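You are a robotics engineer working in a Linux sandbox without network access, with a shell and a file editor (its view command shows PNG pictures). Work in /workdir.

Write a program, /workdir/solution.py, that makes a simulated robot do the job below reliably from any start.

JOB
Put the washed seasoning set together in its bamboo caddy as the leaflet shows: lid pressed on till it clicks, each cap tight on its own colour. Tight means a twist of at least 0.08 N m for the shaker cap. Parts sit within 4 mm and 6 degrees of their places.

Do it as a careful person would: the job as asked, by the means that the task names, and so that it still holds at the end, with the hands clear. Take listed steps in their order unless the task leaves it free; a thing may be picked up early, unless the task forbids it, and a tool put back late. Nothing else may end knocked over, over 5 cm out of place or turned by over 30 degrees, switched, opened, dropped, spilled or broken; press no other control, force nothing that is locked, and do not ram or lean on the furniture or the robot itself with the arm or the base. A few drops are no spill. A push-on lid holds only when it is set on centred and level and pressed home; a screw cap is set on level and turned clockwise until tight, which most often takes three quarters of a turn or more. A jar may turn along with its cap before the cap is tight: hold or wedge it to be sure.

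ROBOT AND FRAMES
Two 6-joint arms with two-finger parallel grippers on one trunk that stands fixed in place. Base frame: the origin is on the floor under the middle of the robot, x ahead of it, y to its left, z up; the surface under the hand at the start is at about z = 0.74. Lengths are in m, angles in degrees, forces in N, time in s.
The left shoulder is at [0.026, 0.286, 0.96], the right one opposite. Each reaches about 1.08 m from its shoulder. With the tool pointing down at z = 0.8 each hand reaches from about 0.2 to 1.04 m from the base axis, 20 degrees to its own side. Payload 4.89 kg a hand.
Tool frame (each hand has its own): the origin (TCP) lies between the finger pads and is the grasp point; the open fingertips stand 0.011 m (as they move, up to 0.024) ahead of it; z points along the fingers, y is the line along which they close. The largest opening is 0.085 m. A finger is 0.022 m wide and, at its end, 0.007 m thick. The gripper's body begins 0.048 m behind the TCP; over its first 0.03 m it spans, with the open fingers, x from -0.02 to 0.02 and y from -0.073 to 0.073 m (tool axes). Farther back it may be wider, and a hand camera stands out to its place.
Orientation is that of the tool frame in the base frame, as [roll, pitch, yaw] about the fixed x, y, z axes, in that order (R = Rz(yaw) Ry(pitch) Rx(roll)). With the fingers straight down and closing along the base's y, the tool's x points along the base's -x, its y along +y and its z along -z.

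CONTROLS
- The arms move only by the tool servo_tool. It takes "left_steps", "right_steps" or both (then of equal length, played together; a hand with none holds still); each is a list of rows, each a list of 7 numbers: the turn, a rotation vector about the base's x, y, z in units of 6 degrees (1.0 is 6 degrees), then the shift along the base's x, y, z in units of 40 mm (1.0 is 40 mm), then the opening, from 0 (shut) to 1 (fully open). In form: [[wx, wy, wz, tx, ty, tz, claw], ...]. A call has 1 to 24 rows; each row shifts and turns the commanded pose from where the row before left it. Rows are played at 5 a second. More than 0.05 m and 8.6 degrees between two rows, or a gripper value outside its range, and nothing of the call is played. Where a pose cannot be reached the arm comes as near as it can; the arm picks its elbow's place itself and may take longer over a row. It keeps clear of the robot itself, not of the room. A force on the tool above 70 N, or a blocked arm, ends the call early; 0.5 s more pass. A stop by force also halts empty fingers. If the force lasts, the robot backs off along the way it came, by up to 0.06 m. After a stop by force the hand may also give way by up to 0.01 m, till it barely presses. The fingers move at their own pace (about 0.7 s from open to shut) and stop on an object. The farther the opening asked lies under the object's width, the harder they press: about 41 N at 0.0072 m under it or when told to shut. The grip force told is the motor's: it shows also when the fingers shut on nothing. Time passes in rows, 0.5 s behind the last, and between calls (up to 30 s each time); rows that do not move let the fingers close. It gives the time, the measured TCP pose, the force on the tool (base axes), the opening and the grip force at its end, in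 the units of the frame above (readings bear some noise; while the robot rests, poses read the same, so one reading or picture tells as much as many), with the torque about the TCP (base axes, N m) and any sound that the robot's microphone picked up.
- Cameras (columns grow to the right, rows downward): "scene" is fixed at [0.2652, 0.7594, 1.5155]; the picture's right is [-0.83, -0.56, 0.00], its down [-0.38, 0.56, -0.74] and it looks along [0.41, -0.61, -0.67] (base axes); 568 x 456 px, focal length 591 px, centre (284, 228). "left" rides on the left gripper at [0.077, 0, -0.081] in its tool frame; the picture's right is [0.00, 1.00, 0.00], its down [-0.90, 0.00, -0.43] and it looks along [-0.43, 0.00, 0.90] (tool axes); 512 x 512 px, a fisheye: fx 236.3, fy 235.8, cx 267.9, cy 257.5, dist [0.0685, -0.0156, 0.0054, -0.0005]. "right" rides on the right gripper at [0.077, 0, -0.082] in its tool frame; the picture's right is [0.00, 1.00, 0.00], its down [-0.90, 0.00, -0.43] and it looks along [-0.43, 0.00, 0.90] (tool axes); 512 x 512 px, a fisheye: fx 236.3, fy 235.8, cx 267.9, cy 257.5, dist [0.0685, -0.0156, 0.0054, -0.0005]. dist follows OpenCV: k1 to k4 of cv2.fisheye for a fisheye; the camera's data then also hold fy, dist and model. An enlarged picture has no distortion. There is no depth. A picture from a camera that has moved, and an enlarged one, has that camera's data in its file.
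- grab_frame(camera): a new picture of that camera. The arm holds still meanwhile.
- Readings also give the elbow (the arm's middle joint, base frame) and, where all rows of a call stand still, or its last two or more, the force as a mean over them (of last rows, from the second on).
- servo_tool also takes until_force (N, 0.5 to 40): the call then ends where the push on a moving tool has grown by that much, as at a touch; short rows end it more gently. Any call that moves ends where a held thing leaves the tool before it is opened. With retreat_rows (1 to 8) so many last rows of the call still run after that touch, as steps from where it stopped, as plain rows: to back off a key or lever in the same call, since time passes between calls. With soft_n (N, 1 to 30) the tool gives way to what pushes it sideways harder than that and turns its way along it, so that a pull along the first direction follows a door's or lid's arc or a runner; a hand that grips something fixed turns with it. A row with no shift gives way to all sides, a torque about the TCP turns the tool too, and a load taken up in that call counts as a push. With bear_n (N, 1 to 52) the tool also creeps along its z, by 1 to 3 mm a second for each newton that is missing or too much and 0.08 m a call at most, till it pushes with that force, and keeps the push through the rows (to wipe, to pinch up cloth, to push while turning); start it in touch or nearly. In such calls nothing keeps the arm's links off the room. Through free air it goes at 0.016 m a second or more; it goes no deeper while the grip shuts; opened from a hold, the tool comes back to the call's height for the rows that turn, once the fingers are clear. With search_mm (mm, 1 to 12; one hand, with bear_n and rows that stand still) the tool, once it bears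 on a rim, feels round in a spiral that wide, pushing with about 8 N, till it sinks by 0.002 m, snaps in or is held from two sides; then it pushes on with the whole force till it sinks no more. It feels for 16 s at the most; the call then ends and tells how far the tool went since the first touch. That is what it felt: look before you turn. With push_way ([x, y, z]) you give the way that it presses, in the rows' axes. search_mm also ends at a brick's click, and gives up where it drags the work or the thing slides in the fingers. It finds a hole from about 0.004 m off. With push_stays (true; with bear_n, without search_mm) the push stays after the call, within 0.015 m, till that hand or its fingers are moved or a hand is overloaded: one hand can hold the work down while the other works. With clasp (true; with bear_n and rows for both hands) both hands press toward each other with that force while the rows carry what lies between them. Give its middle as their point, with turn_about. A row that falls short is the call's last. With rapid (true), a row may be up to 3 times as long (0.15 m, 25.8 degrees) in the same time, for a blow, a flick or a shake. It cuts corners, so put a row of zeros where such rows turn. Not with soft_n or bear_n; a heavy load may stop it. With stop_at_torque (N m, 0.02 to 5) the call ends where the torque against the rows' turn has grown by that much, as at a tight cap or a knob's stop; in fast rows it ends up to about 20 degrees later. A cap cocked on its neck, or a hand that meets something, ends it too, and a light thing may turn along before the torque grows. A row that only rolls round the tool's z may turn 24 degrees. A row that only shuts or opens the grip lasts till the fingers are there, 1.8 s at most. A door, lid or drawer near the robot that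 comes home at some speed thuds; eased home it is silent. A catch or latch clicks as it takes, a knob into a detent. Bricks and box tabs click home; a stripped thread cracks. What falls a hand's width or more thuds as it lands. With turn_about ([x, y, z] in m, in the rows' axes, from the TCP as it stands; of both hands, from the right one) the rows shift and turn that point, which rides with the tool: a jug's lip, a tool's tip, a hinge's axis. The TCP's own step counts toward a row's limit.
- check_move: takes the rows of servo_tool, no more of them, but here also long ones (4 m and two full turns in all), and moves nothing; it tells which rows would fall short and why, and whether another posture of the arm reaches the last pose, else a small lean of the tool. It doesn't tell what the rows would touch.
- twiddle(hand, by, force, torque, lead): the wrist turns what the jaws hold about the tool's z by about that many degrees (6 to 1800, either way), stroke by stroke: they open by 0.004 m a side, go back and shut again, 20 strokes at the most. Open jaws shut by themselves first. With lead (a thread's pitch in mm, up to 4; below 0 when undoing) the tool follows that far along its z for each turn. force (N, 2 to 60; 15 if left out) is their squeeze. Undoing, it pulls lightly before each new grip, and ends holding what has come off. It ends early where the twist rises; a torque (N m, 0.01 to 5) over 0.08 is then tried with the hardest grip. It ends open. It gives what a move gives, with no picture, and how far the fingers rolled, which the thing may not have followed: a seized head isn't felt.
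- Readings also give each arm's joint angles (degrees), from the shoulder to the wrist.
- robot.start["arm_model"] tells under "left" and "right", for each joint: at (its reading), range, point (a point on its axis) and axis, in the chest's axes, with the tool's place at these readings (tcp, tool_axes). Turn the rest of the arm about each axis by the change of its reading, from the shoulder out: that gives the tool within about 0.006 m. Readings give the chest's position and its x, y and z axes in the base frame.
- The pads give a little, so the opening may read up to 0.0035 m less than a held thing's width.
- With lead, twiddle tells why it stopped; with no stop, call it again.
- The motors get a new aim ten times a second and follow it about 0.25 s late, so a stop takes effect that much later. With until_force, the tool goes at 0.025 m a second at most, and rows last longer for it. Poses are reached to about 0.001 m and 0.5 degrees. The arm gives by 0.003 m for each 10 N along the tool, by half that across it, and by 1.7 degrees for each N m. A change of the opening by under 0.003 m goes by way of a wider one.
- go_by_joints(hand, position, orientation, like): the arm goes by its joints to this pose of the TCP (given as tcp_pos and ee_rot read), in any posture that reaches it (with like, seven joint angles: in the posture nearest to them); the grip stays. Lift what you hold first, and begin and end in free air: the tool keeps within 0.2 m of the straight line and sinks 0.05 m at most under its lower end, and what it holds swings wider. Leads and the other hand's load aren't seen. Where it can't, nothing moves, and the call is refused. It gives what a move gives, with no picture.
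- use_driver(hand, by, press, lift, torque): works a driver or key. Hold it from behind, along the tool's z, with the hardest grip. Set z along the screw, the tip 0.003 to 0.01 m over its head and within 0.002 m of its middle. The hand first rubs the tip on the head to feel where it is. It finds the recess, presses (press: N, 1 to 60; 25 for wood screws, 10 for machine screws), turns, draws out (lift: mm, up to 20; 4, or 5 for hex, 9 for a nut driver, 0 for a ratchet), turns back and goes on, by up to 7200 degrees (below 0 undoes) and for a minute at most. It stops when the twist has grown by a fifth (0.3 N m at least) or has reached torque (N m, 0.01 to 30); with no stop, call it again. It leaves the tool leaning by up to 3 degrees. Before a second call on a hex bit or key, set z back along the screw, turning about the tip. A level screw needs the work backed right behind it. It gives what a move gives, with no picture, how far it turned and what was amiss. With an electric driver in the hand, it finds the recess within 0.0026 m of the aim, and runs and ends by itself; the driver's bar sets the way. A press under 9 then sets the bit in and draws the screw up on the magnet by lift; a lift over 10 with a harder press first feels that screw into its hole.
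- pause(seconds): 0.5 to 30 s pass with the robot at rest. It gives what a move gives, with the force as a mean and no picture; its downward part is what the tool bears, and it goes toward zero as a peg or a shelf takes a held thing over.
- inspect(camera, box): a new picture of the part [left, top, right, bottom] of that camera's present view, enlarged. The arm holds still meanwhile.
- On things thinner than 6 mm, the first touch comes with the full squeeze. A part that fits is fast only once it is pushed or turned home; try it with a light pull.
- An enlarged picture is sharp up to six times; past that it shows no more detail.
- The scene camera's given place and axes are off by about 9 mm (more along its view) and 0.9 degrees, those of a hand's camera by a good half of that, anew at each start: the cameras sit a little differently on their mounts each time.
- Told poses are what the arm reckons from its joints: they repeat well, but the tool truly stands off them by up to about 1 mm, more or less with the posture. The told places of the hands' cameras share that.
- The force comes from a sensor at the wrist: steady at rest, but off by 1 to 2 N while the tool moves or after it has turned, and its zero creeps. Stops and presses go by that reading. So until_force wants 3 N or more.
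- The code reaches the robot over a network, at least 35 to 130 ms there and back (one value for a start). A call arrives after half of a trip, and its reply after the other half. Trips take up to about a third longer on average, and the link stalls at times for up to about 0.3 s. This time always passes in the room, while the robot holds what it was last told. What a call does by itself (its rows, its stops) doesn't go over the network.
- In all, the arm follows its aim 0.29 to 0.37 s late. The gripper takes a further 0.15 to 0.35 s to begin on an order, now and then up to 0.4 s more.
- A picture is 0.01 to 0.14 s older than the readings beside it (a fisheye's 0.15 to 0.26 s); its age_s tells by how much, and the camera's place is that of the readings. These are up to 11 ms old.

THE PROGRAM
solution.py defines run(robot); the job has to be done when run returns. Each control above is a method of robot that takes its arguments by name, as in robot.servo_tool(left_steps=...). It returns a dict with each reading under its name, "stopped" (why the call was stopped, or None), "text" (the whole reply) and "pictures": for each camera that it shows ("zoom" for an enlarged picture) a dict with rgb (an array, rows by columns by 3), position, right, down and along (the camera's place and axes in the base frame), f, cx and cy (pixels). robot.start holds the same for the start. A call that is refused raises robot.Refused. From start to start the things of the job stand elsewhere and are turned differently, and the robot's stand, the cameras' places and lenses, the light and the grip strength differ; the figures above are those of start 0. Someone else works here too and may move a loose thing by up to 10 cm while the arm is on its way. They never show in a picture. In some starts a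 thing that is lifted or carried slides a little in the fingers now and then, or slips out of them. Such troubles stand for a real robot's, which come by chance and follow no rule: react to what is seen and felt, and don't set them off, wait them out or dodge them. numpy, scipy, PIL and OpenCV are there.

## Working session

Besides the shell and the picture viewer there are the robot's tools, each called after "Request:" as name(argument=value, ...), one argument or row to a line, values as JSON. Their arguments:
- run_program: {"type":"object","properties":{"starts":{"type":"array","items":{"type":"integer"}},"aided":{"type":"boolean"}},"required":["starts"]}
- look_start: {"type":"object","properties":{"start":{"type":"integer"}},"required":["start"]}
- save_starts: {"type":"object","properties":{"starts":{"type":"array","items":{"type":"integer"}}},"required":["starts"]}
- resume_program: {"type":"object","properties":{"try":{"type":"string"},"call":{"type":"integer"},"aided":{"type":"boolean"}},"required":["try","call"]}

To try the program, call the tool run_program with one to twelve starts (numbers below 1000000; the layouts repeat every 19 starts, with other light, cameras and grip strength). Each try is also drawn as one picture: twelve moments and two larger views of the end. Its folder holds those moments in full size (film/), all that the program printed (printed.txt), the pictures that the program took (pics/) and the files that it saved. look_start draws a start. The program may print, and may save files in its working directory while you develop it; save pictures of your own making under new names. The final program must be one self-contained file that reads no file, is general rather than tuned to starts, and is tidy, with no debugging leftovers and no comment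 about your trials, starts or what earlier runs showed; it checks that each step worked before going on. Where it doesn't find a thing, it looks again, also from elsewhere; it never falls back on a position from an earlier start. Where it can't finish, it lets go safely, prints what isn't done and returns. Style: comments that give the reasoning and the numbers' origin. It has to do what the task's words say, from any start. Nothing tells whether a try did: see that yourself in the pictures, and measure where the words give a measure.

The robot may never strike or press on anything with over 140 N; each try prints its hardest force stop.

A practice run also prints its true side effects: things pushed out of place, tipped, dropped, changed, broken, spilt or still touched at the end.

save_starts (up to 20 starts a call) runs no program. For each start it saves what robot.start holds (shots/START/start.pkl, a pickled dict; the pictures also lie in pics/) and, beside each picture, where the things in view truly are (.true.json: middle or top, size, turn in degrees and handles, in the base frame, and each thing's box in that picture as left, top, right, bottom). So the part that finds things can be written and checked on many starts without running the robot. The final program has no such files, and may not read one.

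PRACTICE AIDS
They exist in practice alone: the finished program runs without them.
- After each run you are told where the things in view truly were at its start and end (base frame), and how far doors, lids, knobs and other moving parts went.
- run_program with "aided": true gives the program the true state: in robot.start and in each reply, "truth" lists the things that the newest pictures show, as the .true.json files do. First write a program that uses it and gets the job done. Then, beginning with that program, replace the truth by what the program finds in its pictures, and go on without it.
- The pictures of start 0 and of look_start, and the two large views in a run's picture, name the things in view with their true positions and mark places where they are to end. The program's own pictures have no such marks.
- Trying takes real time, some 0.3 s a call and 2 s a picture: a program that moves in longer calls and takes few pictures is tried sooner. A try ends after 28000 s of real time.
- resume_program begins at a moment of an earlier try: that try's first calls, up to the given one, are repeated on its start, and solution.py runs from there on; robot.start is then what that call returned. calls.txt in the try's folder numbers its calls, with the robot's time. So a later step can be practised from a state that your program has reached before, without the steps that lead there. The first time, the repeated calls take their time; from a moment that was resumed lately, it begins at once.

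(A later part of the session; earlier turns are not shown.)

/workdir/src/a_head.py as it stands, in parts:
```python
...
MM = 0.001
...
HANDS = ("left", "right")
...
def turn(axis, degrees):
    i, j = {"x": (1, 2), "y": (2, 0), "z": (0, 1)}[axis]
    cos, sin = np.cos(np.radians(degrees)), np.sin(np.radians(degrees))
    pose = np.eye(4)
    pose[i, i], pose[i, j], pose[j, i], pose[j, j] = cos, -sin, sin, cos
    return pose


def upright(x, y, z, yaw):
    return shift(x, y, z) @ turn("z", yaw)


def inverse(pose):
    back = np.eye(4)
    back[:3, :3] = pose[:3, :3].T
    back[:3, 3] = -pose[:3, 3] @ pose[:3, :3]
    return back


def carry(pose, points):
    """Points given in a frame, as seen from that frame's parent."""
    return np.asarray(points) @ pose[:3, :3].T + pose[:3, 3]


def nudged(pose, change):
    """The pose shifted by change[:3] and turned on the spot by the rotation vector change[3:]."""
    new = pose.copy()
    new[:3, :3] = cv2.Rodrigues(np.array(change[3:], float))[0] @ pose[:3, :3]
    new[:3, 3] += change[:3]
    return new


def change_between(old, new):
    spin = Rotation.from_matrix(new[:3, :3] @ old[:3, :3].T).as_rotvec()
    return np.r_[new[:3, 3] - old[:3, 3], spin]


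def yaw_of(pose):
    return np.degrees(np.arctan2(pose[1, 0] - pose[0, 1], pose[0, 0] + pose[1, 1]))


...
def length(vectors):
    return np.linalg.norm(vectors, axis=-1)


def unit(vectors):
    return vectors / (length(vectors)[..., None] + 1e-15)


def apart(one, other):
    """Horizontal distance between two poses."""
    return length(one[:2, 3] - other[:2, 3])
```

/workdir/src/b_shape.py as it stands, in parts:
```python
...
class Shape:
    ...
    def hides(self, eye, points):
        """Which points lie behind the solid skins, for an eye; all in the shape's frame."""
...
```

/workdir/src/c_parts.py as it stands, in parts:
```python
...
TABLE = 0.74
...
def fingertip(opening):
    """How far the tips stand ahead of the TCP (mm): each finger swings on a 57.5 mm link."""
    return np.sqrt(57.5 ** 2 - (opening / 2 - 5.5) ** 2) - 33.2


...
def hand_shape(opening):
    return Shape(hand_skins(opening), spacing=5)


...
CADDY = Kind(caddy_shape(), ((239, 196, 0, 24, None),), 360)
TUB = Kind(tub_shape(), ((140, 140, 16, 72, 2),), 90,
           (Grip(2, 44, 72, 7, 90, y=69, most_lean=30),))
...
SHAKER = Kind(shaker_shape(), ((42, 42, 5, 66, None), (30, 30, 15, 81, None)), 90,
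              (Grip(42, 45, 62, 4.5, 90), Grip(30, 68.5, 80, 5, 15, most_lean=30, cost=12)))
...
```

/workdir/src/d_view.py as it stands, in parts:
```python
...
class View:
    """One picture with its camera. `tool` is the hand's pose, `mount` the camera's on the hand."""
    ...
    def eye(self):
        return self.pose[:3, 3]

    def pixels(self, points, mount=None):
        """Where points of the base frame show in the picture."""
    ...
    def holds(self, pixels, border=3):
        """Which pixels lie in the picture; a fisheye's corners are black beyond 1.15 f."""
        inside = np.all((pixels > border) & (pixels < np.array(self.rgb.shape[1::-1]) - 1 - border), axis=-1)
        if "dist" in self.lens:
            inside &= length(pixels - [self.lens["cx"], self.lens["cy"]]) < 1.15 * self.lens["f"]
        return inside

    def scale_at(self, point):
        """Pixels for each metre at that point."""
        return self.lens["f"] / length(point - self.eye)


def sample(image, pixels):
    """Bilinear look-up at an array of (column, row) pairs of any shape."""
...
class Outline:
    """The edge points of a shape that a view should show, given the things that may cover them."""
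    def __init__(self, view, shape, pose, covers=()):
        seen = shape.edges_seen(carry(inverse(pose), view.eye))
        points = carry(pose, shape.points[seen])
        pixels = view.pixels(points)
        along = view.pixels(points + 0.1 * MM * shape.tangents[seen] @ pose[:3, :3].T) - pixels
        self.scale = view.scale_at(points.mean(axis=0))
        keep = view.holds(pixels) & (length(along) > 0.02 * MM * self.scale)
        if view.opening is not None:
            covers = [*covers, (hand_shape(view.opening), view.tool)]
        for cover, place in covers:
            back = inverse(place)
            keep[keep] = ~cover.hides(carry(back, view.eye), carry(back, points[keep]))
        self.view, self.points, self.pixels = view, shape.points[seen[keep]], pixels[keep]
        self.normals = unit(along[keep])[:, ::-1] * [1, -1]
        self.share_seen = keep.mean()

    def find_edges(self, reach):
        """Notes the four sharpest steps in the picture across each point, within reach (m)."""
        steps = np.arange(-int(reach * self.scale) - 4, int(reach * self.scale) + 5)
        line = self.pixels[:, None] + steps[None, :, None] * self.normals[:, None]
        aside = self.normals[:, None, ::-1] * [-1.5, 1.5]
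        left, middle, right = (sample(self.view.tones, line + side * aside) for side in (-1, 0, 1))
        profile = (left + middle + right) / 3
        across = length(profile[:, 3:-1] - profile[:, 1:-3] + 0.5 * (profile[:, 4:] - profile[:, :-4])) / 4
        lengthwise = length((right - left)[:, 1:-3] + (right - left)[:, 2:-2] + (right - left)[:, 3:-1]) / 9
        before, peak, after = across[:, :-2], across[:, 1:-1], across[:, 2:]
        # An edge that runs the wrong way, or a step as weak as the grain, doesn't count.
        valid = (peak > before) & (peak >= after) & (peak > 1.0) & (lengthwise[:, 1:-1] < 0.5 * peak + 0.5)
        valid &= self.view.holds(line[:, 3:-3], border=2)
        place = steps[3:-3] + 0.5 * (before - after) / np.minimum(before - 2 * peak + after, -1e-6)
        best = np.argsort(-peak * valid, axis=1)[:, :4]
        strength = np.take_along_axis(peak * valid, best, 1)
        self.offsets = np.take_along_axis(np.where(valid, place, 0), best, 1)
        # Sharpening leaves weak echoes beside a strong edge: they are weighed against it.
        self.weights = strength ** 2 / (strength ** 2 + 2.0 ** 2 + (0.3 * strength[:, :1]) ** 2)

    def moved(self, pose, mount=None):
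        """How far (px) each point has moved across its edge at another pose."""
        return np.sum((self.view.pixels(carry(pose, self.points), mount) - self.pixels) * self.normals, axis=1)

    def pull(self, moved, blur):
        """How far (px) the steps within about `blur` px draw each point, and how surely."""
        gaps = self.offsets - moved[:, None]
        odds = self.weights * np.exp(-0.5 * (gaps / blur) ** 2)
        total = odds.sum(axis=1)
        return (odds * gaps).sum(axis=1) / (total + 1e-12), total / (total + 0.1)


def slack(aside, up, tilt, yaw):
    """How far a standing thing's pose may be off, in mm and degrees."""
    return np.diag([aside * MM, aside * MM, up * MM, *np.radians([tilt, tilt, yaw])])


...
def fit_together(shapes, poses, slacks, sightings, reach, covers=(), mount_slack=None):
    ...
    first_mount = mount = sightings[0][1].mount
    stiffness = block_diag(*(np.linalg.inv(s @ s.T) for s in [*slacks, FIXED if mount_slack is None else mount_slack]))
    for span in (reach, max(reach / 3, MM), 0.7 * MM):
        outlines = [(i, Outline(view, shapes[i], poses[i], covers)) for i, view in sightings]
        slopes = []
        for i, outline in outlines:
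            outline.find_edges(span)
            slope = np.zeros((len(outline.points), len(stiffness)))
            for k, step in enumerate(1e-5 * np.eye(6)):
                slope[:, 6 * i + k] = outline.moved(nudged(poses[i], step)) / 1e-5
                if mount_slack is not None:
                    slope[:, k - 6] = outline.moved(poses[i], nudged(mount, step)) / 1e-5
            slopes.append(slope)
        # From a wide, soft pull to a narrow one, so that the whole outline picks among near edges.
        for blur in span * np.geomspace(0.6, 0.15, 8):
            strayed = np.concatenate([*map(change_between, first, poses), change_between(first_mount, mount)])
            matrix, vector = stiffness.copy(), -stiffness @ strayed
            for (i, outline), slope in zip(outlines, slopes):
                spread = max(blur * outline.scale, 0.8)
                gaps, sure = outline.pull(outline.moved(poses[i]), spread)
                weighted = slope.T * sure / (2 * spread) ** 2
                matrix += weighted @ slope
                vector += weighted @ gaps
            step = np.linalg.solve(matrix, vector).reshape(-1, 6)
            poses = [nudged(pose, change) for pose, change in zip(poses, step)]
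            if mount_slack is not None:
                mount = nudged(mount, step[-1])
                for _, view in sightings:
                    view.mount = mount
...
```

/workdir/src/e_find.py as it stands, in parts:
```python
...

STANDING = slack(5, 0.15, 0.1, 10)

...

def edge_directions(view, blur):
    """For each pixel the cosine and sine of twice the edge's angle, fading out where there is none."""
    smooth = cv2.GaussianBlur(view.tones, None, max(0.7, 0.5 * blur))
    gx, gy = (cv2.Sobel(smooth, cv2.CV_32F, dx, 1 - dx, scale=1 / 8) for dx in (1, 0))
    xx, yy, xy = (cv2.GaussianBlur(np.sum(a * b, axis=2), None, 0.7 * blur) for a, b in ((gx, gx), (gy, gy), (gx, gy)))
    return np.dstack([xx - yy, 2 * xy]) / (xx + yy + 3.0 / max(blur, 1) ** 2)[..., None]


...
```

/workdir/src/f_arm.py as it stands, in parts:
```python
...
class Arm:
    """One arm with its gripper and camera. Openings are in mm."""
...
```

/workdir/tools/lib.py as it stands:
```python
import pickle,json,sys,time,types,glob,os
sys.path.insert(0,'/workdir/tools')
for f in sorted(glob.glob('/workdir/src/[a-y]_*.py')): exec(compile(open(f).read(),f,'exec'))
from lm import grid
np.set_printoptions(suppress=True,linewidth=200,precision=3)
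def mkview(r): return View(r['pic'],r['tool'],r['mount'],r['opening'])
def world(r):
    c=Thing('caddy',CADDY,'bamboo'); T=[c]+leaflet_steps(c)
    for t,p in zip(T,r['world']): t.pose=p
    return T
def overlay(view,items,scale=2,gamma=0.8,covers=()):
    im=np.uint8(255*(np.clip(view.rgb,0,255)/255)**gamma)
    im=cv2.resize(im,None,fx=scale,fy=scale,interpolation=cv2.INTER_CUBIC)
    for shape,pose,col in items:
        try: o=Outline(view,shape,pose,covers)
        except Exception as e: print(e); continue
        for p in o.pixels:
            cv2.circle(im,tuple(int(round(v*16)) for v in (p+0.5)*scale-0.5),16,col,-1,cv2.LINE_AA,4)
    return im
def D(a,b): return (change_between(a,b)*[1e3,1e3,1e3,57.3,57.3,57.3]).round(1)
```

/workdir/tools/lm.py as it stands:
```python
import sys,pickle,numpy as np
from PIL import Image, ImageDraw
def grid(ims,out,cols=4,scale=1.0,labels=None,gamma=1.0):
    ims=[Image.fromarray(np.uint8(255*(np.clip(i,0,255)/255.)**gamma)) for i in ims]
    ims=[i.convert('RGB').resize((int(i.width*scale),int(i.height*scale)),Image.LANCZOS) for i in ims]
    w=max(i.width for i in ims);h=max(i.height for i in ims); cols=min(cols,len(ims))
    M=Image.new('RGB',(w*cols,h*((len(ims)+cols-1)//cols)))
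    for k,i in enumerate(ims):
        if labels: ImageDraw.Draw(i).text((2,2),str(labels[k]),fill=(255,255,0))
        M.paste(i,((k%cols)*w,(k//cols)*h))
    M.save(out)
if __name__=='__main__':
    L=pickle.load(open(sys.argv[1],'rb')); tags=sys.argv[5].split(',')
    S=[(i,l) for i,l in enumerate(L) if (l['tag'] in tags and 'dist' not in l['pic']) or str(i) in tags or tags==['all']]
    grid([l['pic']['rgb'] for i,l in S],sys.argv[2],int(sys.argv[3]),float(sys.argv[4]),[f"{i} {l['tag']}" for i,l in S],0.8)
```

View /workdir/v/a.png

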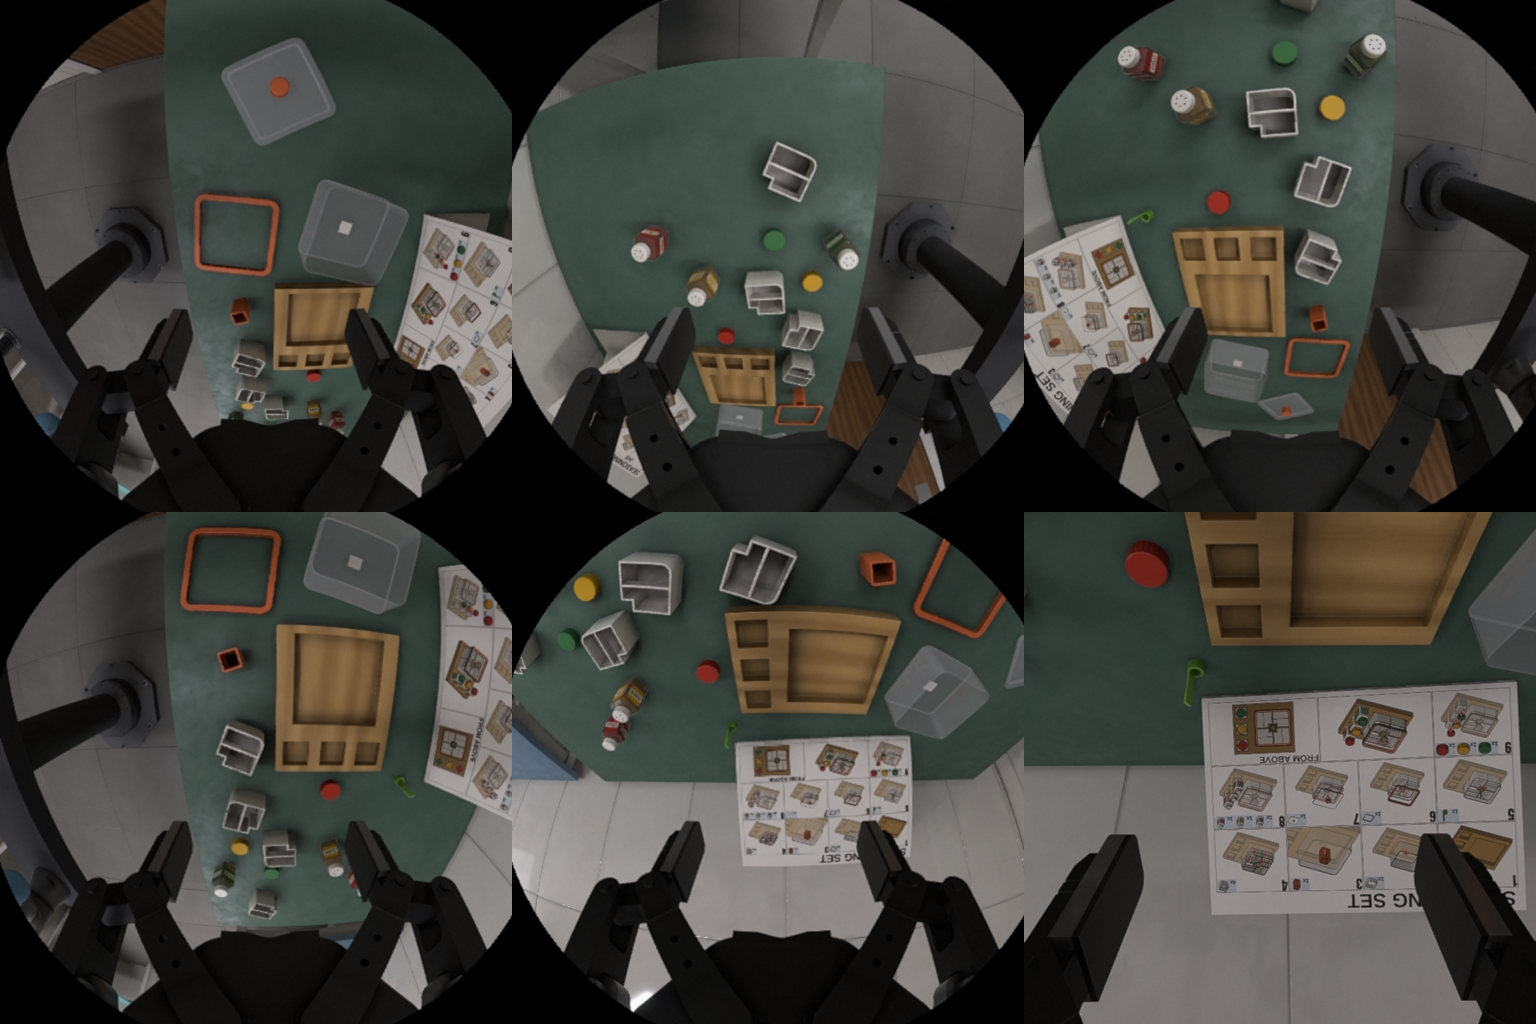

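View /workdir/v/b.png

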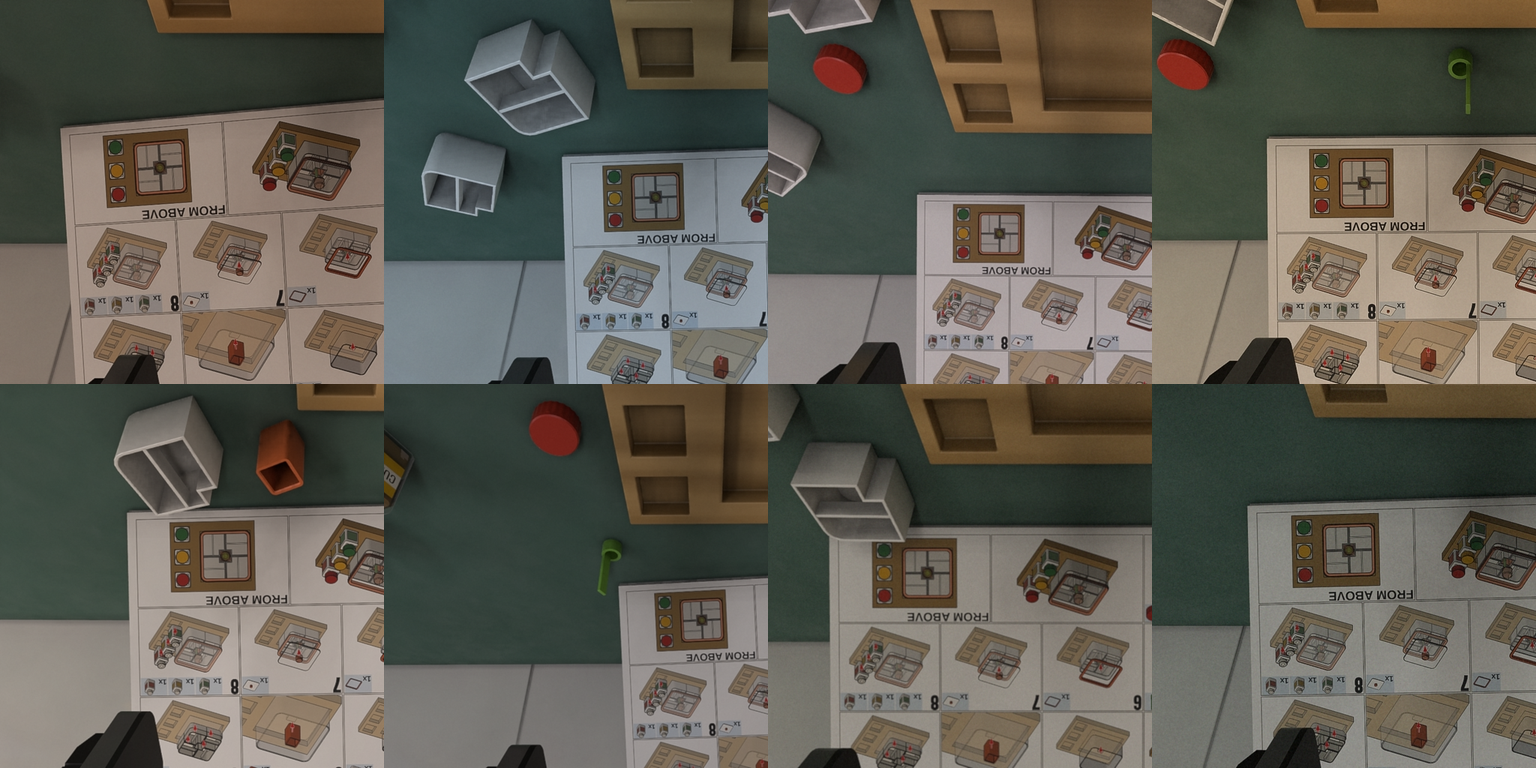

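```bash
cd /workdir && cat >> tools/lib.py <<'EOF'
NAMES={'tub':'clear tub','dipper':'little dipper','lid':'tub lid','green shaker':'peppercorn shaker','yellow shaker':'cumin shaker','red shaker':'chilli shaker','green cap':'shaker cap','yellow cap':'shaker cap','red cap':'shaker cap','caddy':'bamboo caddy'}
def truth(s):
    s%=19; T={}
    for c in ('scene','left','right'):
        for t in json.load(open(f'/workdir/shots/{s}/pics/000_{c}.true.json'))['things']: T[(t['name'],tuple(t['centre']))]=t
    T=list(T.values())
    if s==8: T.append(dict(name='bamboo caddy',centre=[0.89,0.047,0.752],yaw=-90))
    if s==16: T.append(dict(name='bamboo caddy',centre=[0.84,0.047,0.752],yaw=-90))
    return T
EOF
python3 - <<'EOF'
exec(open('/workdir/tools/lib.py').read())
from scipy.optimize import least_squares
V=pickle.load(open(f'/workdir/runs/009_start34/views.pkl','rb')); v=mkview(V[5])
px=np.array([(178,188),(493,172),(187,402),(501,399)])
def f(p):
    x,y,yaw,W,H,lean=p
    P=upright(x,y,TABLE+0.003,yaw)@turn('y',lean)
    return (v.pixels(carry(P,[[0,-W/2,0],[0,W/2,0],[0,-W/2,H],[0,W/2,H]]))-px).ravel()
r=least_squares(f,[1.08,0.13,0,0.39,0.31,30]); print(r.x,r.fun)
# colour stats
import collections
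S=collections.defaultdict(list); TB=[]
def views():
    for s in (19,20,27,28,29,34,35,36):
        for r in pickle.load(open(f'/workdir/runs/009_start{s}/views.pkl','rb'))[:4]: yield s,mkview(r)
    for s in range(19):
        d=pickle.load(open(f'shots/{s}/start.pkl','rb')); robot=types.SimpleNamespace(start=d)
        for h in HANDS:
            a=Arm(robot,h,dict(d)); yield s,View(d['pictures'][h],a.pose,a.mount,85)
ims=[]
for s,v in views():
    g=np.stack(np.meshgrid(np.arange(1.15,0.45,-0.002),np.arange(0.3,-0.3,-0.002)+v.eye[1],[TABLE+0.015],indexing='ij'),-1)[:,:,0]
    px=v.pixels(g); top=sample(v.rgb,px)
    m=(g[...,0]>0.62)&(g[...,0]<0.85)
    tb=np.median(top[m],axis=0); TB.append(tb)
    ims.append(top/tb*[58,76,68])
TB=np.array(TB); print(TB.mean(0),(TB/TB[:,1:2]).min(0),(TB/TB[:,1:2]).max(0),TB[:,1].min(),TB[:,1].max())
grid([ims[i] for i in (2,6,7,10,14,18,26,30,31,4)],'v/a.png',5)
EOF
```

```text
[ 1.115  0.156  4.595  0.43   0.305 29.906] [-0.192 -0.185 -0.073  0.185  0.185  0.153  0.081 -0.155]
[70.327 80.016 67.941] [0.745 1.    0.721] [1.093 1.    0.98 ] 61.625 121.17236
```

View /workdir/v/a.png

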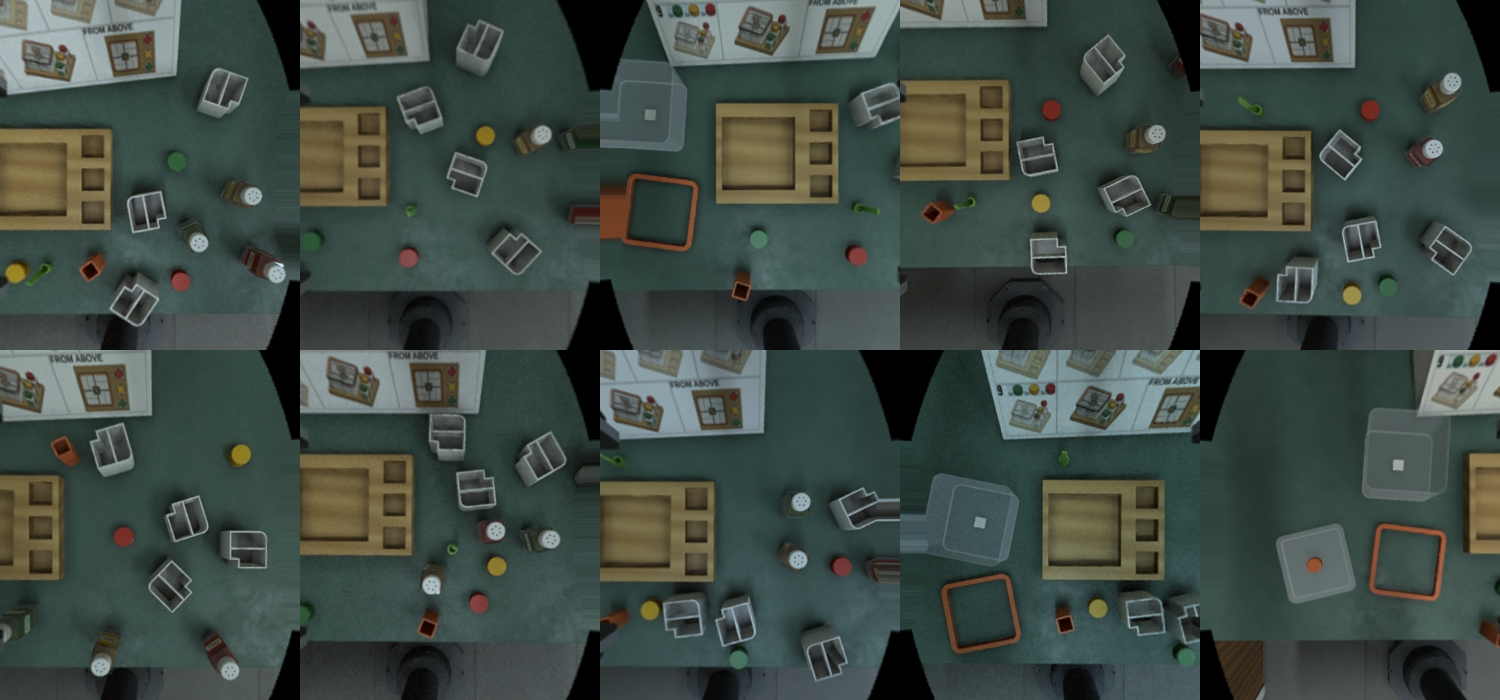

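```bash
cd /workdir && python3 - <<'EOF'
s=open('src/d_view.py').read()
s=s.replace('''        return self.lens["f"] / length(point - self.eye)
''','''        slopes = (self.pixels(point + MM * np.eye(3)) - self.pixels(point)) / MM
        return np.sqrt(np.sum(slopes ** 2) / 2)
''')
s=s.replace('''        self.scale = view.scale_at(points.mean(axis=0))
        keep = view.holds(pixels) & (length(along) > 0.02 * MM * self.scale)
''','''        keep = view.holds(pixels)
        self.scale = view.scale_at(points[keep].mean(axis=0)) if keep.any() else 1.0
        keep &= length(along) > 0.02 * MM * self.scale
''')
s=s.replace("Notes the four sharpest","Notes the six sharpest").replace("axis=1)[:, :4]","axis=1)[:, :6]")
s=s.replace('''        gaps = self.offsets - moved[:, None]
        odds = self.weights * np.exp(-0.5 * (gaps / blur) ** 2)
        total = odds.sum(axis=1)
        return (odds * gaps).sum(axis=1) / (total + 1e-12), total / (total + 0.1)
''','''        gaps = self.offsets - moved[..., None]
        odds = self.weights * np.exp(-0.5 * (gaps / blur) ** 2)
        total = odds.sum(axis=-1)
        return (odds * gaps).sum(axis=-1) / (total + 1e-12), total / (total + 0.1)

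    def slopes(self, pose):
        """How the points move across their edges with each of a pose's six changes."""
        return np.stack([self.moved(nudged(pose, step)) / 1e-5 for step in 1e-5 * np.eye(6)], axis=1)

    def weight(self, blur):
        """Neighbouring points err alike, so a whole outline counts as no more than eight readings."""
        return 8 / max(len(self.points), 50) / blur ** 2
''')
old=s[s.index("            for k, step in enumerate(1e-5 * np.eye(6)):"):s.index("            slopes.append(slope)")]
s=s.replace(old,'''            slope[:, 6 * i:6 * i + 6] = outline.slopes(poses[i])
            for k, step in enumerate(1e-5 * np.eye(6)):
                slope[:, k - 6] = outline.moved(poses[i], nudged(mount, step)) / 1e-5
''')
s=s.replace("slope.T * sure / (2 * spread) ** 2","slope.T * sure * outline.weight(spread)")
open('src/d_view.py','w').write(s)
s=open('src/e_find.py').read()
old=s[s.index("STANDING = "):s.index("def edge_directions")]
s=s.replace(old,'''STANDING = slack(5, 0.5, 0.2, 10)


def fit(view, shape, pose, give, reach=3 * MM, covers=()):
    """The pose within reach that fits a picture best, and the share of the edges found there.

    Thin walls show as pairs of edges, and a fit can settle on the wrong one of a pair. So the
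    first round sets out from 60 poses spread over the slack `give`, and the best one goes on.
    """
    first = pose
    tried = np.random.default_rng(0).normal(size=(60, 6)) * np.linspace(0, 1, 60)[:, None]
    for span in (reach, max(reach / 4, 0.8 * MM), 0.6 * MM):
        outline = Outline(view, shape, pose, covers)
        if len(outline.points) < 25:
            return pose, 0.0
        outline.find_edges(span)
        slopes = outline.slopes(pose) @ give
        strayed = np.linalg.solve(give, change_between(first, pose))
        finest = max(0.2 * MM * outline.scale, 0.7)
        for blur in np.geomspace(max(0.3 * span * outline.scale, finest), finest, 8):
            gaps, sure = outline.pull(tried @ slopes.T, blur)
            weighted = slopes.T * sure[:, None] * outline.weight(blur)
            wanted = weighted @ gaps[..., None] - (strayed + tried)[..., None]
            tried = tried + np.linalg.solve(weighted @ slopes + np.eye(6), wanted)[..., 0]
        _, sure = outline.pull(tried @ slopes.T, finest)
        best = np.argmax(sure.mean(axis=1) - 0.005 * length(strayed + tried) ** 2)
        pose, share = nudged(pose, give @ tried[best]), np.mean(sure[best] > 0.5)
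        tried = np.zeros((1, 6))
    return pose, share


''')
open('src/e_find.py','w').write(s)
EOF
cat > exp/refit.py <<'EOF'
exec(open('/workdir/tools/lib.py').read())
V=pickle.load(open('/workdir/runs/008_start0/views.pkl','rb'))
t0=time.time()
for i,r in enumerate(V):
    if r['tag']=='cal': continue
    v=mkview(r); T=world(r); th=T[r['index']]; th.pose=r['prior']
    cov=[(o.kind.shape,o.pose) for o in T if o is not th and apart(o.pose,th.pose)<0.2]
    ref=np.eye(4)
    if r['tag']=='held':
        w={'tub':2,'dipper well':29.5,'corner cup':3,'dipper':3,'seal frame':10,'lid':28}.get(th.name,42 if th.kind is SHAKER else 37)
        axes, pads = v.tool[:3, :3], carry(v.tool, [0, 0, (fingertip(w) - 8) * MM])
        spins = axes * np.radians([0.7, 2, 0.7])
        give = np.block([[axes * [1.5 * MM, 0.5 * MM, 1.5 * MM], np.cross(spins.T, th.pose[:3, 3] - pads).T],[np.zeros((3, 3)), spins]]); ref=inverse(v.tool)
    elif r['tag']=='put': give=slack(2,1,1,3)
    else: give=slack(2,0.5,0.2,2)
    p,s=fit(v,th.kind.shape,th.pose,give,4*MM,cov)
    print(i,r['tag'],th.name[:12],'%.2f %.2f'%(r['share'],s),D(ref@th.pose,ref@p), (p[:3,3]*1e3).round(1) if th.kind in(TUB,CADDY) and r['tag']!='held' else '', '%.1f'%yaw_of(p) if th.kind in(TUB,CADDY) else '')
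print(time.time()-t0)
EOF
python3 exp/refit.py | grep -v -e 'take' 
```

```text
9 held tub 0.58 0.63 [ 2.5  0.3  0.7 -0.3  2.1 -0.2]  179.8
10 base caddy 0.90 0.90 [-0.5  0.3 -0.   0.  -0.   0.1] [789.5  47.3 740. ] -89.9
11 put tub 0.71 0.84 [ 1.8 -1.3  0.2 -0.2  0.1 -0.3] [791.3  82.4 748.2] 179.8
13 held dipper well 0.99 0.97 [-0.4 -0.3 -1.1 -0.1 -0.3 -0.2]  
14 base tub 0.75 0.81 [-0.3 -2.5  0.3 -0.  -0.   0. ] [788.8  82.5 748.3] -180.0
15 put dipper well 0.70 0.94 [3.2 0.4 1.1 0.1 0.1 0.2]  
17 held corner cup 0.88 0.87 [-0.3  1.5 -0.8 -0.4 -0.3  0.1]  
18 base tub 0.75 0.71 [ 0.7  1.  -0.   0.  -0.1 -0. ] [789.4  83.4 748. ] -180.0
19 put corner cup 0.81 0.93 [ 0.1  0.3  1.2  0.1 -0.2 -0.3]  
21 held corner cup 0.80 0.95 [ 1.4  1.7 -0.3 -0.2 -0.3  0.1]  
22 base tub 0.78 0.77 [ 0.  -1.3 -0.1 -0.1  0.  -0. ] [789.6  82.3 747.9] -180.0
23 put corner cup 0.80 0.93 [ 0.   1.   0.7  0.1 -0.1 -0.2]  
25 held corner cup 0.86 0.69 [ 0.9 -1.  -0.6  0.1 -0.9 -0.3]  
26 base tub 0.96 0.96 [ 0.3 -0.3  0.1 -0.1 -0.  -0.2] [789.8  82.  748.1] 179.8
27 put corner cup 0.76 0.93 [ 0.4  0.8  0.8  0.2 -0.1  0.3]  
29 held corner cup 0.87 0.92 [-0.1 -1.5 -0.2  0.  -0.4 -0.6]  
30 base tub 0.96 0.95 [ 0.3  0.6 -0.3  0.   0.   0.3] [790.1  82.6 747.7] -179.9
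31 put corner cup 0.80 0.92 [-0.1  0.6  0.8 -0.   0.   0. ]  
33 held dipper 0.94 0.94 [ 0.1 -0.3 -0.1  0.7 -0.2 -0.2]  
34 base dipper well 0.83 0.82 [-2.3  0.7  0.1 -0.  -0.  -0.6]  
35 put dipper 0.81 0.90 [ 0.5 -0.   0.2 -0.  -0.1 -0.6]  
37 held seal frame 0.95 0.95 [ 0.4 -0.3  0.2 -0.1  0.   0.1]  
38 base tub 0.78 0.81 [-0.5  0.6  0.2 -0.  -0.  -0.4] [789.6  83.1 748.2] 179.7
39 put seal frame 0.84 0.84 [-0.5  0.6  0.  -0.1 -0.1 -0.2]  
41 held lid 0.92 0.93 [-0.2  0.2 -0.6 -0.1  0.1 -0.1]  
42 base seal frame 0.95 0.93 [-0.1  0.3  0.2  0.  -0.   0. ]  
43 put lid 0.87 0.87 [ 0.7  0.3  0.5  0.1 -0.1 -0.5]  
45 held green shaker 0.96 0.96 [ 0.6  0.   0.6  0.1  0.4 -0.1]  
46 base caddy 0.81 0.81 [-0.2 -0.5 -0.   0.  -0.  -0.1] [789.3  46.7 740. ] -90.0
47 put green shaker 0.95 0.95 [ 0.1  0.8 -0.5 -0.   0.1  0. ]  
49 held yellow shake 0.95 0.96 [ 0.2 -0.3  0.5 -0.   0.5  0. ]  
50 base caddy 0.69 0.69 [ 0.3 -0.3  0.1  0.   0.   0.1] [789.6  46.4 740.1] -89.9
51 put yellow shake 0.97 0.98 [ 0.3  0.2 -0.3  0.1  0.1 -0.1]  
53 held red shaker 0.97 0.96 [ 0.2 -0.5  0.6  0.   0.5 -0.1]  
54 base caddy 0.57 0.57 [ 0.2 -0.1 -0.1  0.  -0.  -0.3] [789.9  46.3 739.9] -90.2
55 put red shaker 0.97 0.96 [-0.2 -0.2 -0.2  0.   0.1 -0.3]  
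57 held green cap 0.93 0.96 [-0.6 -0.   0.6  0.1 -0.8  0. ]  
58 base green shaker 0.96 0.97 [-0.2 -0.3 -0.   0.   0.  -0.2]  
59 put green cap 0.97 0.99 [-0.5  0.4 -1.3  0.   0.   0.1]  
61 held yellow cap 0.96 0.95 [ 0.  -0.3  0.5  0.1 -0.3  0. ]  
62 base yellow shake 0.95 0.96 [-1.1  0.1 -0.1 -0.   0.  -0.8]  
63 put yellow cap 1.00 1.00 [-0.5  0.4 -1.  -0.   0.1  0.1]  
65 held red cap 0.96 1.00 [-0.2 -0.1  0.5  0.1 -0.4 -0. ]  
66 base red shaker 0.94 0.95 [-1.3 -0.1 -0.  -0.   0.  -0.7]  
67 put red cap 1.00 1.00 [-0.3 -0.3 -1.2  0.  -0.  -0. ]  
2.6179821491241455
```

```bash
cd /workdir && python3 - <<'EOF'
exec(open('/workdir/tools/lib.py').read())
V=pickle.load(open('/workdir/runs/008_start0/views.pkl','rb'))
r=V[9]; v=mkview(r)
a=overlay(v,[(TUB.shape,r['prior'],(255,0,0)),(TUB.shape,r['pose'],(0,0,255))],3.2)[600:1150,80:900]
r=V[11]; v=mkview(r); p,s=fit(v,TUB.shape,r['prior'],slack(2,1,1,3),4*MM)
b=overlay(v,[(TUB.shape,p,(255,0,0))],1.7)[130:780,50:870]
grid([a,b],'/workdir/v/a.png',2)
EOF
```

```text
(no output)
```

View /workdir/v/a.png

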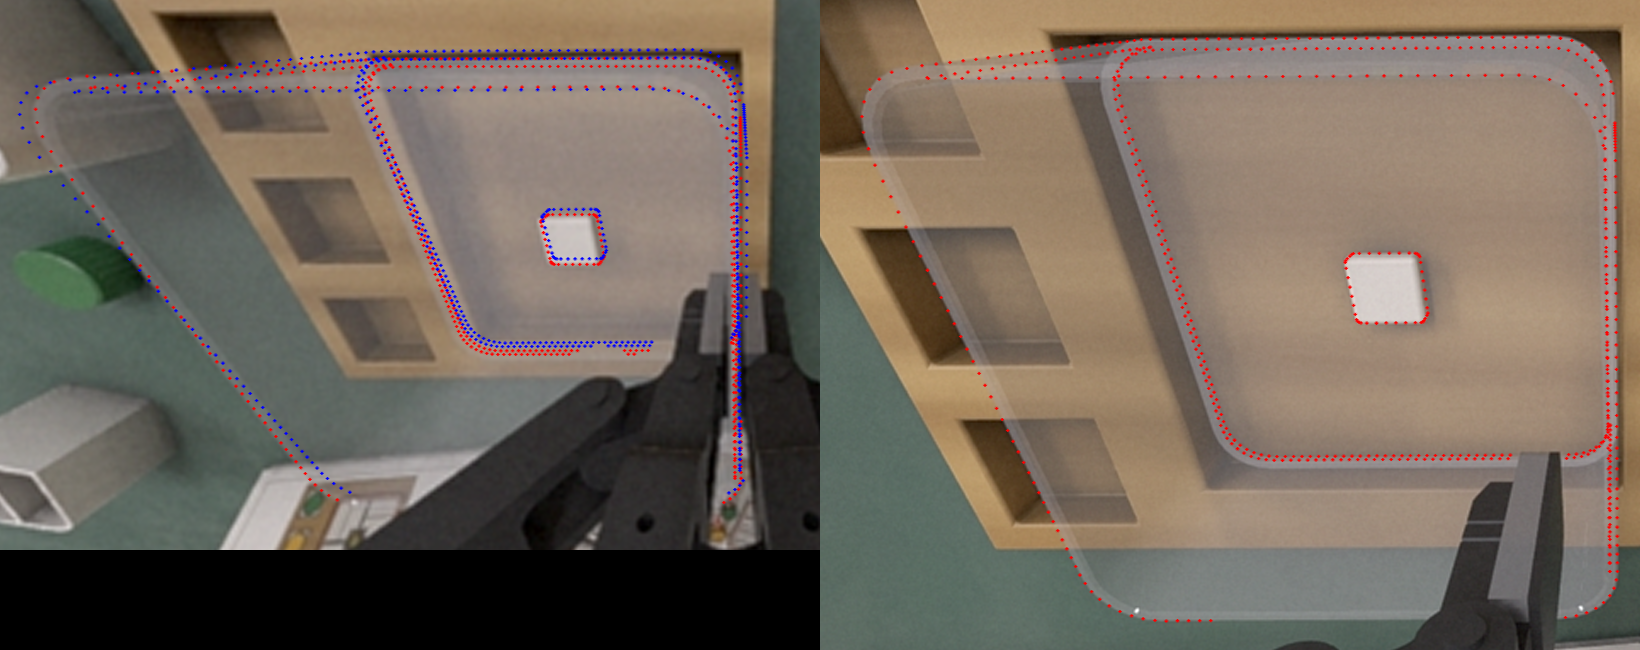

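```bash
cd /workdir && python3 - <<'EOF'
exec(open('/workdir/tools/lib.py').read())
V=pickle.load(open('/workdir/runs/008_start0/views.pkl','rb'))
R=np.arange(62,74,0.1); Zs=[np.arange(-3,9,0.1),np.arange(66,78,0.1)]
ims=[]
for Z in Zs:
  acc=np.zeros((len(Z),len(R)))
  for i in (0,1,2,3,8,11,14):
    r=V[i]; v=mkview(r); p0=upright(0.802,0.28,TABLE,180) if i<9 else upright(0.7912,0.0825,0.748,179.8)
    p,s=fit(v,TUB.shape,p0,slack(1,0.2,0.1,1),2*MM); print(i,round(s,2),D(p0,p))
    for side in range(4):
        P=p@turn('z',90*side)
        g=np.stack(np.meshgrid(R,np.arange(-45,46,5.),Z,indexing='ij'),-1)*MM
        px=v.pixels(carry(P,g)); ok=v.holds(px[60,:,60])&~hand_shape(v.opening).hides(carry(inverse(v.tool),v.eye),carry(inverse(v.tool)@P,g[60,:,60]))
        if ok.sum()<5: continue
        sm=cv2.GaussianBlur(v.tones[...,0],None,0.6); gx,gy=cv2.Sobel(sm,cv2.CV_32F,1,0),cv2.Sobel(sm,cv2.CV_32F,0,1)
        t=unit(px[60,-1,60]-px[60,0,60]); e=np.abs((sample(gx,px)*t[1]-sample(gy,px)*t[0])[:,ok].mean(1)).T
        acc+=e/(e+15)
  ims.append(cv2.resize(acc[::-1]/acc.max()*255,None,fx=4,fy=4))
  from scipy.ndimage import maximum_filter
  m=(acc==maximum_filter(acc,9))&(acc>0.6*acc.max()); print([(round(R[j],1),round(Z[i],1),round(acc[i,j],1)) for i,j in zip(*np.nonzero(m))])
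grid(ims,'v/a.png',2,gamma=2)
EOF
```

```text
0 1.0 [-0.   0.6 -0.  -0.  -0.  -0. ]
1 0.82 [ 0.1  0.4  0.  -0.   0.  -0.2]
2 0.96 [-0.1  0.7 -0.  -0.   0.  -0.2]
3 0.96 [-0.   0.5  0.   0.  -0.   0. ]
8 0.81 [ 0.2 -0.1  0.1 -0.   0.  -0. ]
11 0.85 [ 0.2 -0.1  0.1 -0.   0.   0.1]
14 0.78 [-0.2 -0.   0.1 -0.   0.   0.2]
[(np.float64(70.3), np.float64(-2.9), np.float64(18.5)), (np.float64(69.9), np.float64(-2.0), np.float64(18.3)), (np.float64(68.9), np.float64(-1.2), np.float64(18.1)), (np.float64(67.1), np.float64(2.1), np.float64(18.7)), (np.float64(67.1), np.float64(3.5), np.float64(18.7)), (np.float64(70.2), np.float64(4.1), np.float64(23.4)), (np.float64(67.5), np.float64(7.8), np.float64(18.5))]
0 1.0 [-0.   0.6 -0.  -0.  -0.  -0. ]
1 0.82 [ 0.1  0.4  0.  -0.   0.  -0.2]
2 0.96 [-0.1  0.7 -0.  -0.   0.  -0.2]
3 0.96 [-0.   0.5  0.   0.  -0.   0. ]
8 0.81 [ 0.2 -0.1  0.1 -0.   0.  -0. ]
11 0.85 [ 0.2 -0.1  0.1 -0.   0.   0.1]
14 0.78 [-0.2 -0.   0.1 -0.   0.   0.2]
[(np.float64(70.0), np.float64(69.0), np.float64(13.2)), (np.float64(70.1), np.float64(70.3), np.float64(14.7)), (np.float64(67.6), np.float64(71.1), np.float64(13.2)), (np.float64(70.3), np.float64(71.6), np.float64(16.4)), (np.float64(67.7), np.float64(72.7), np.float64(12.8)), (np.float64(68.0), np.float64(73.9), np.float64(13.1)), (np.float64(70.2), np.float64(75.5), np.float64(10.3)), (np.float64(68.7), np.float64(77.9), np.float64(10.4))]
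```

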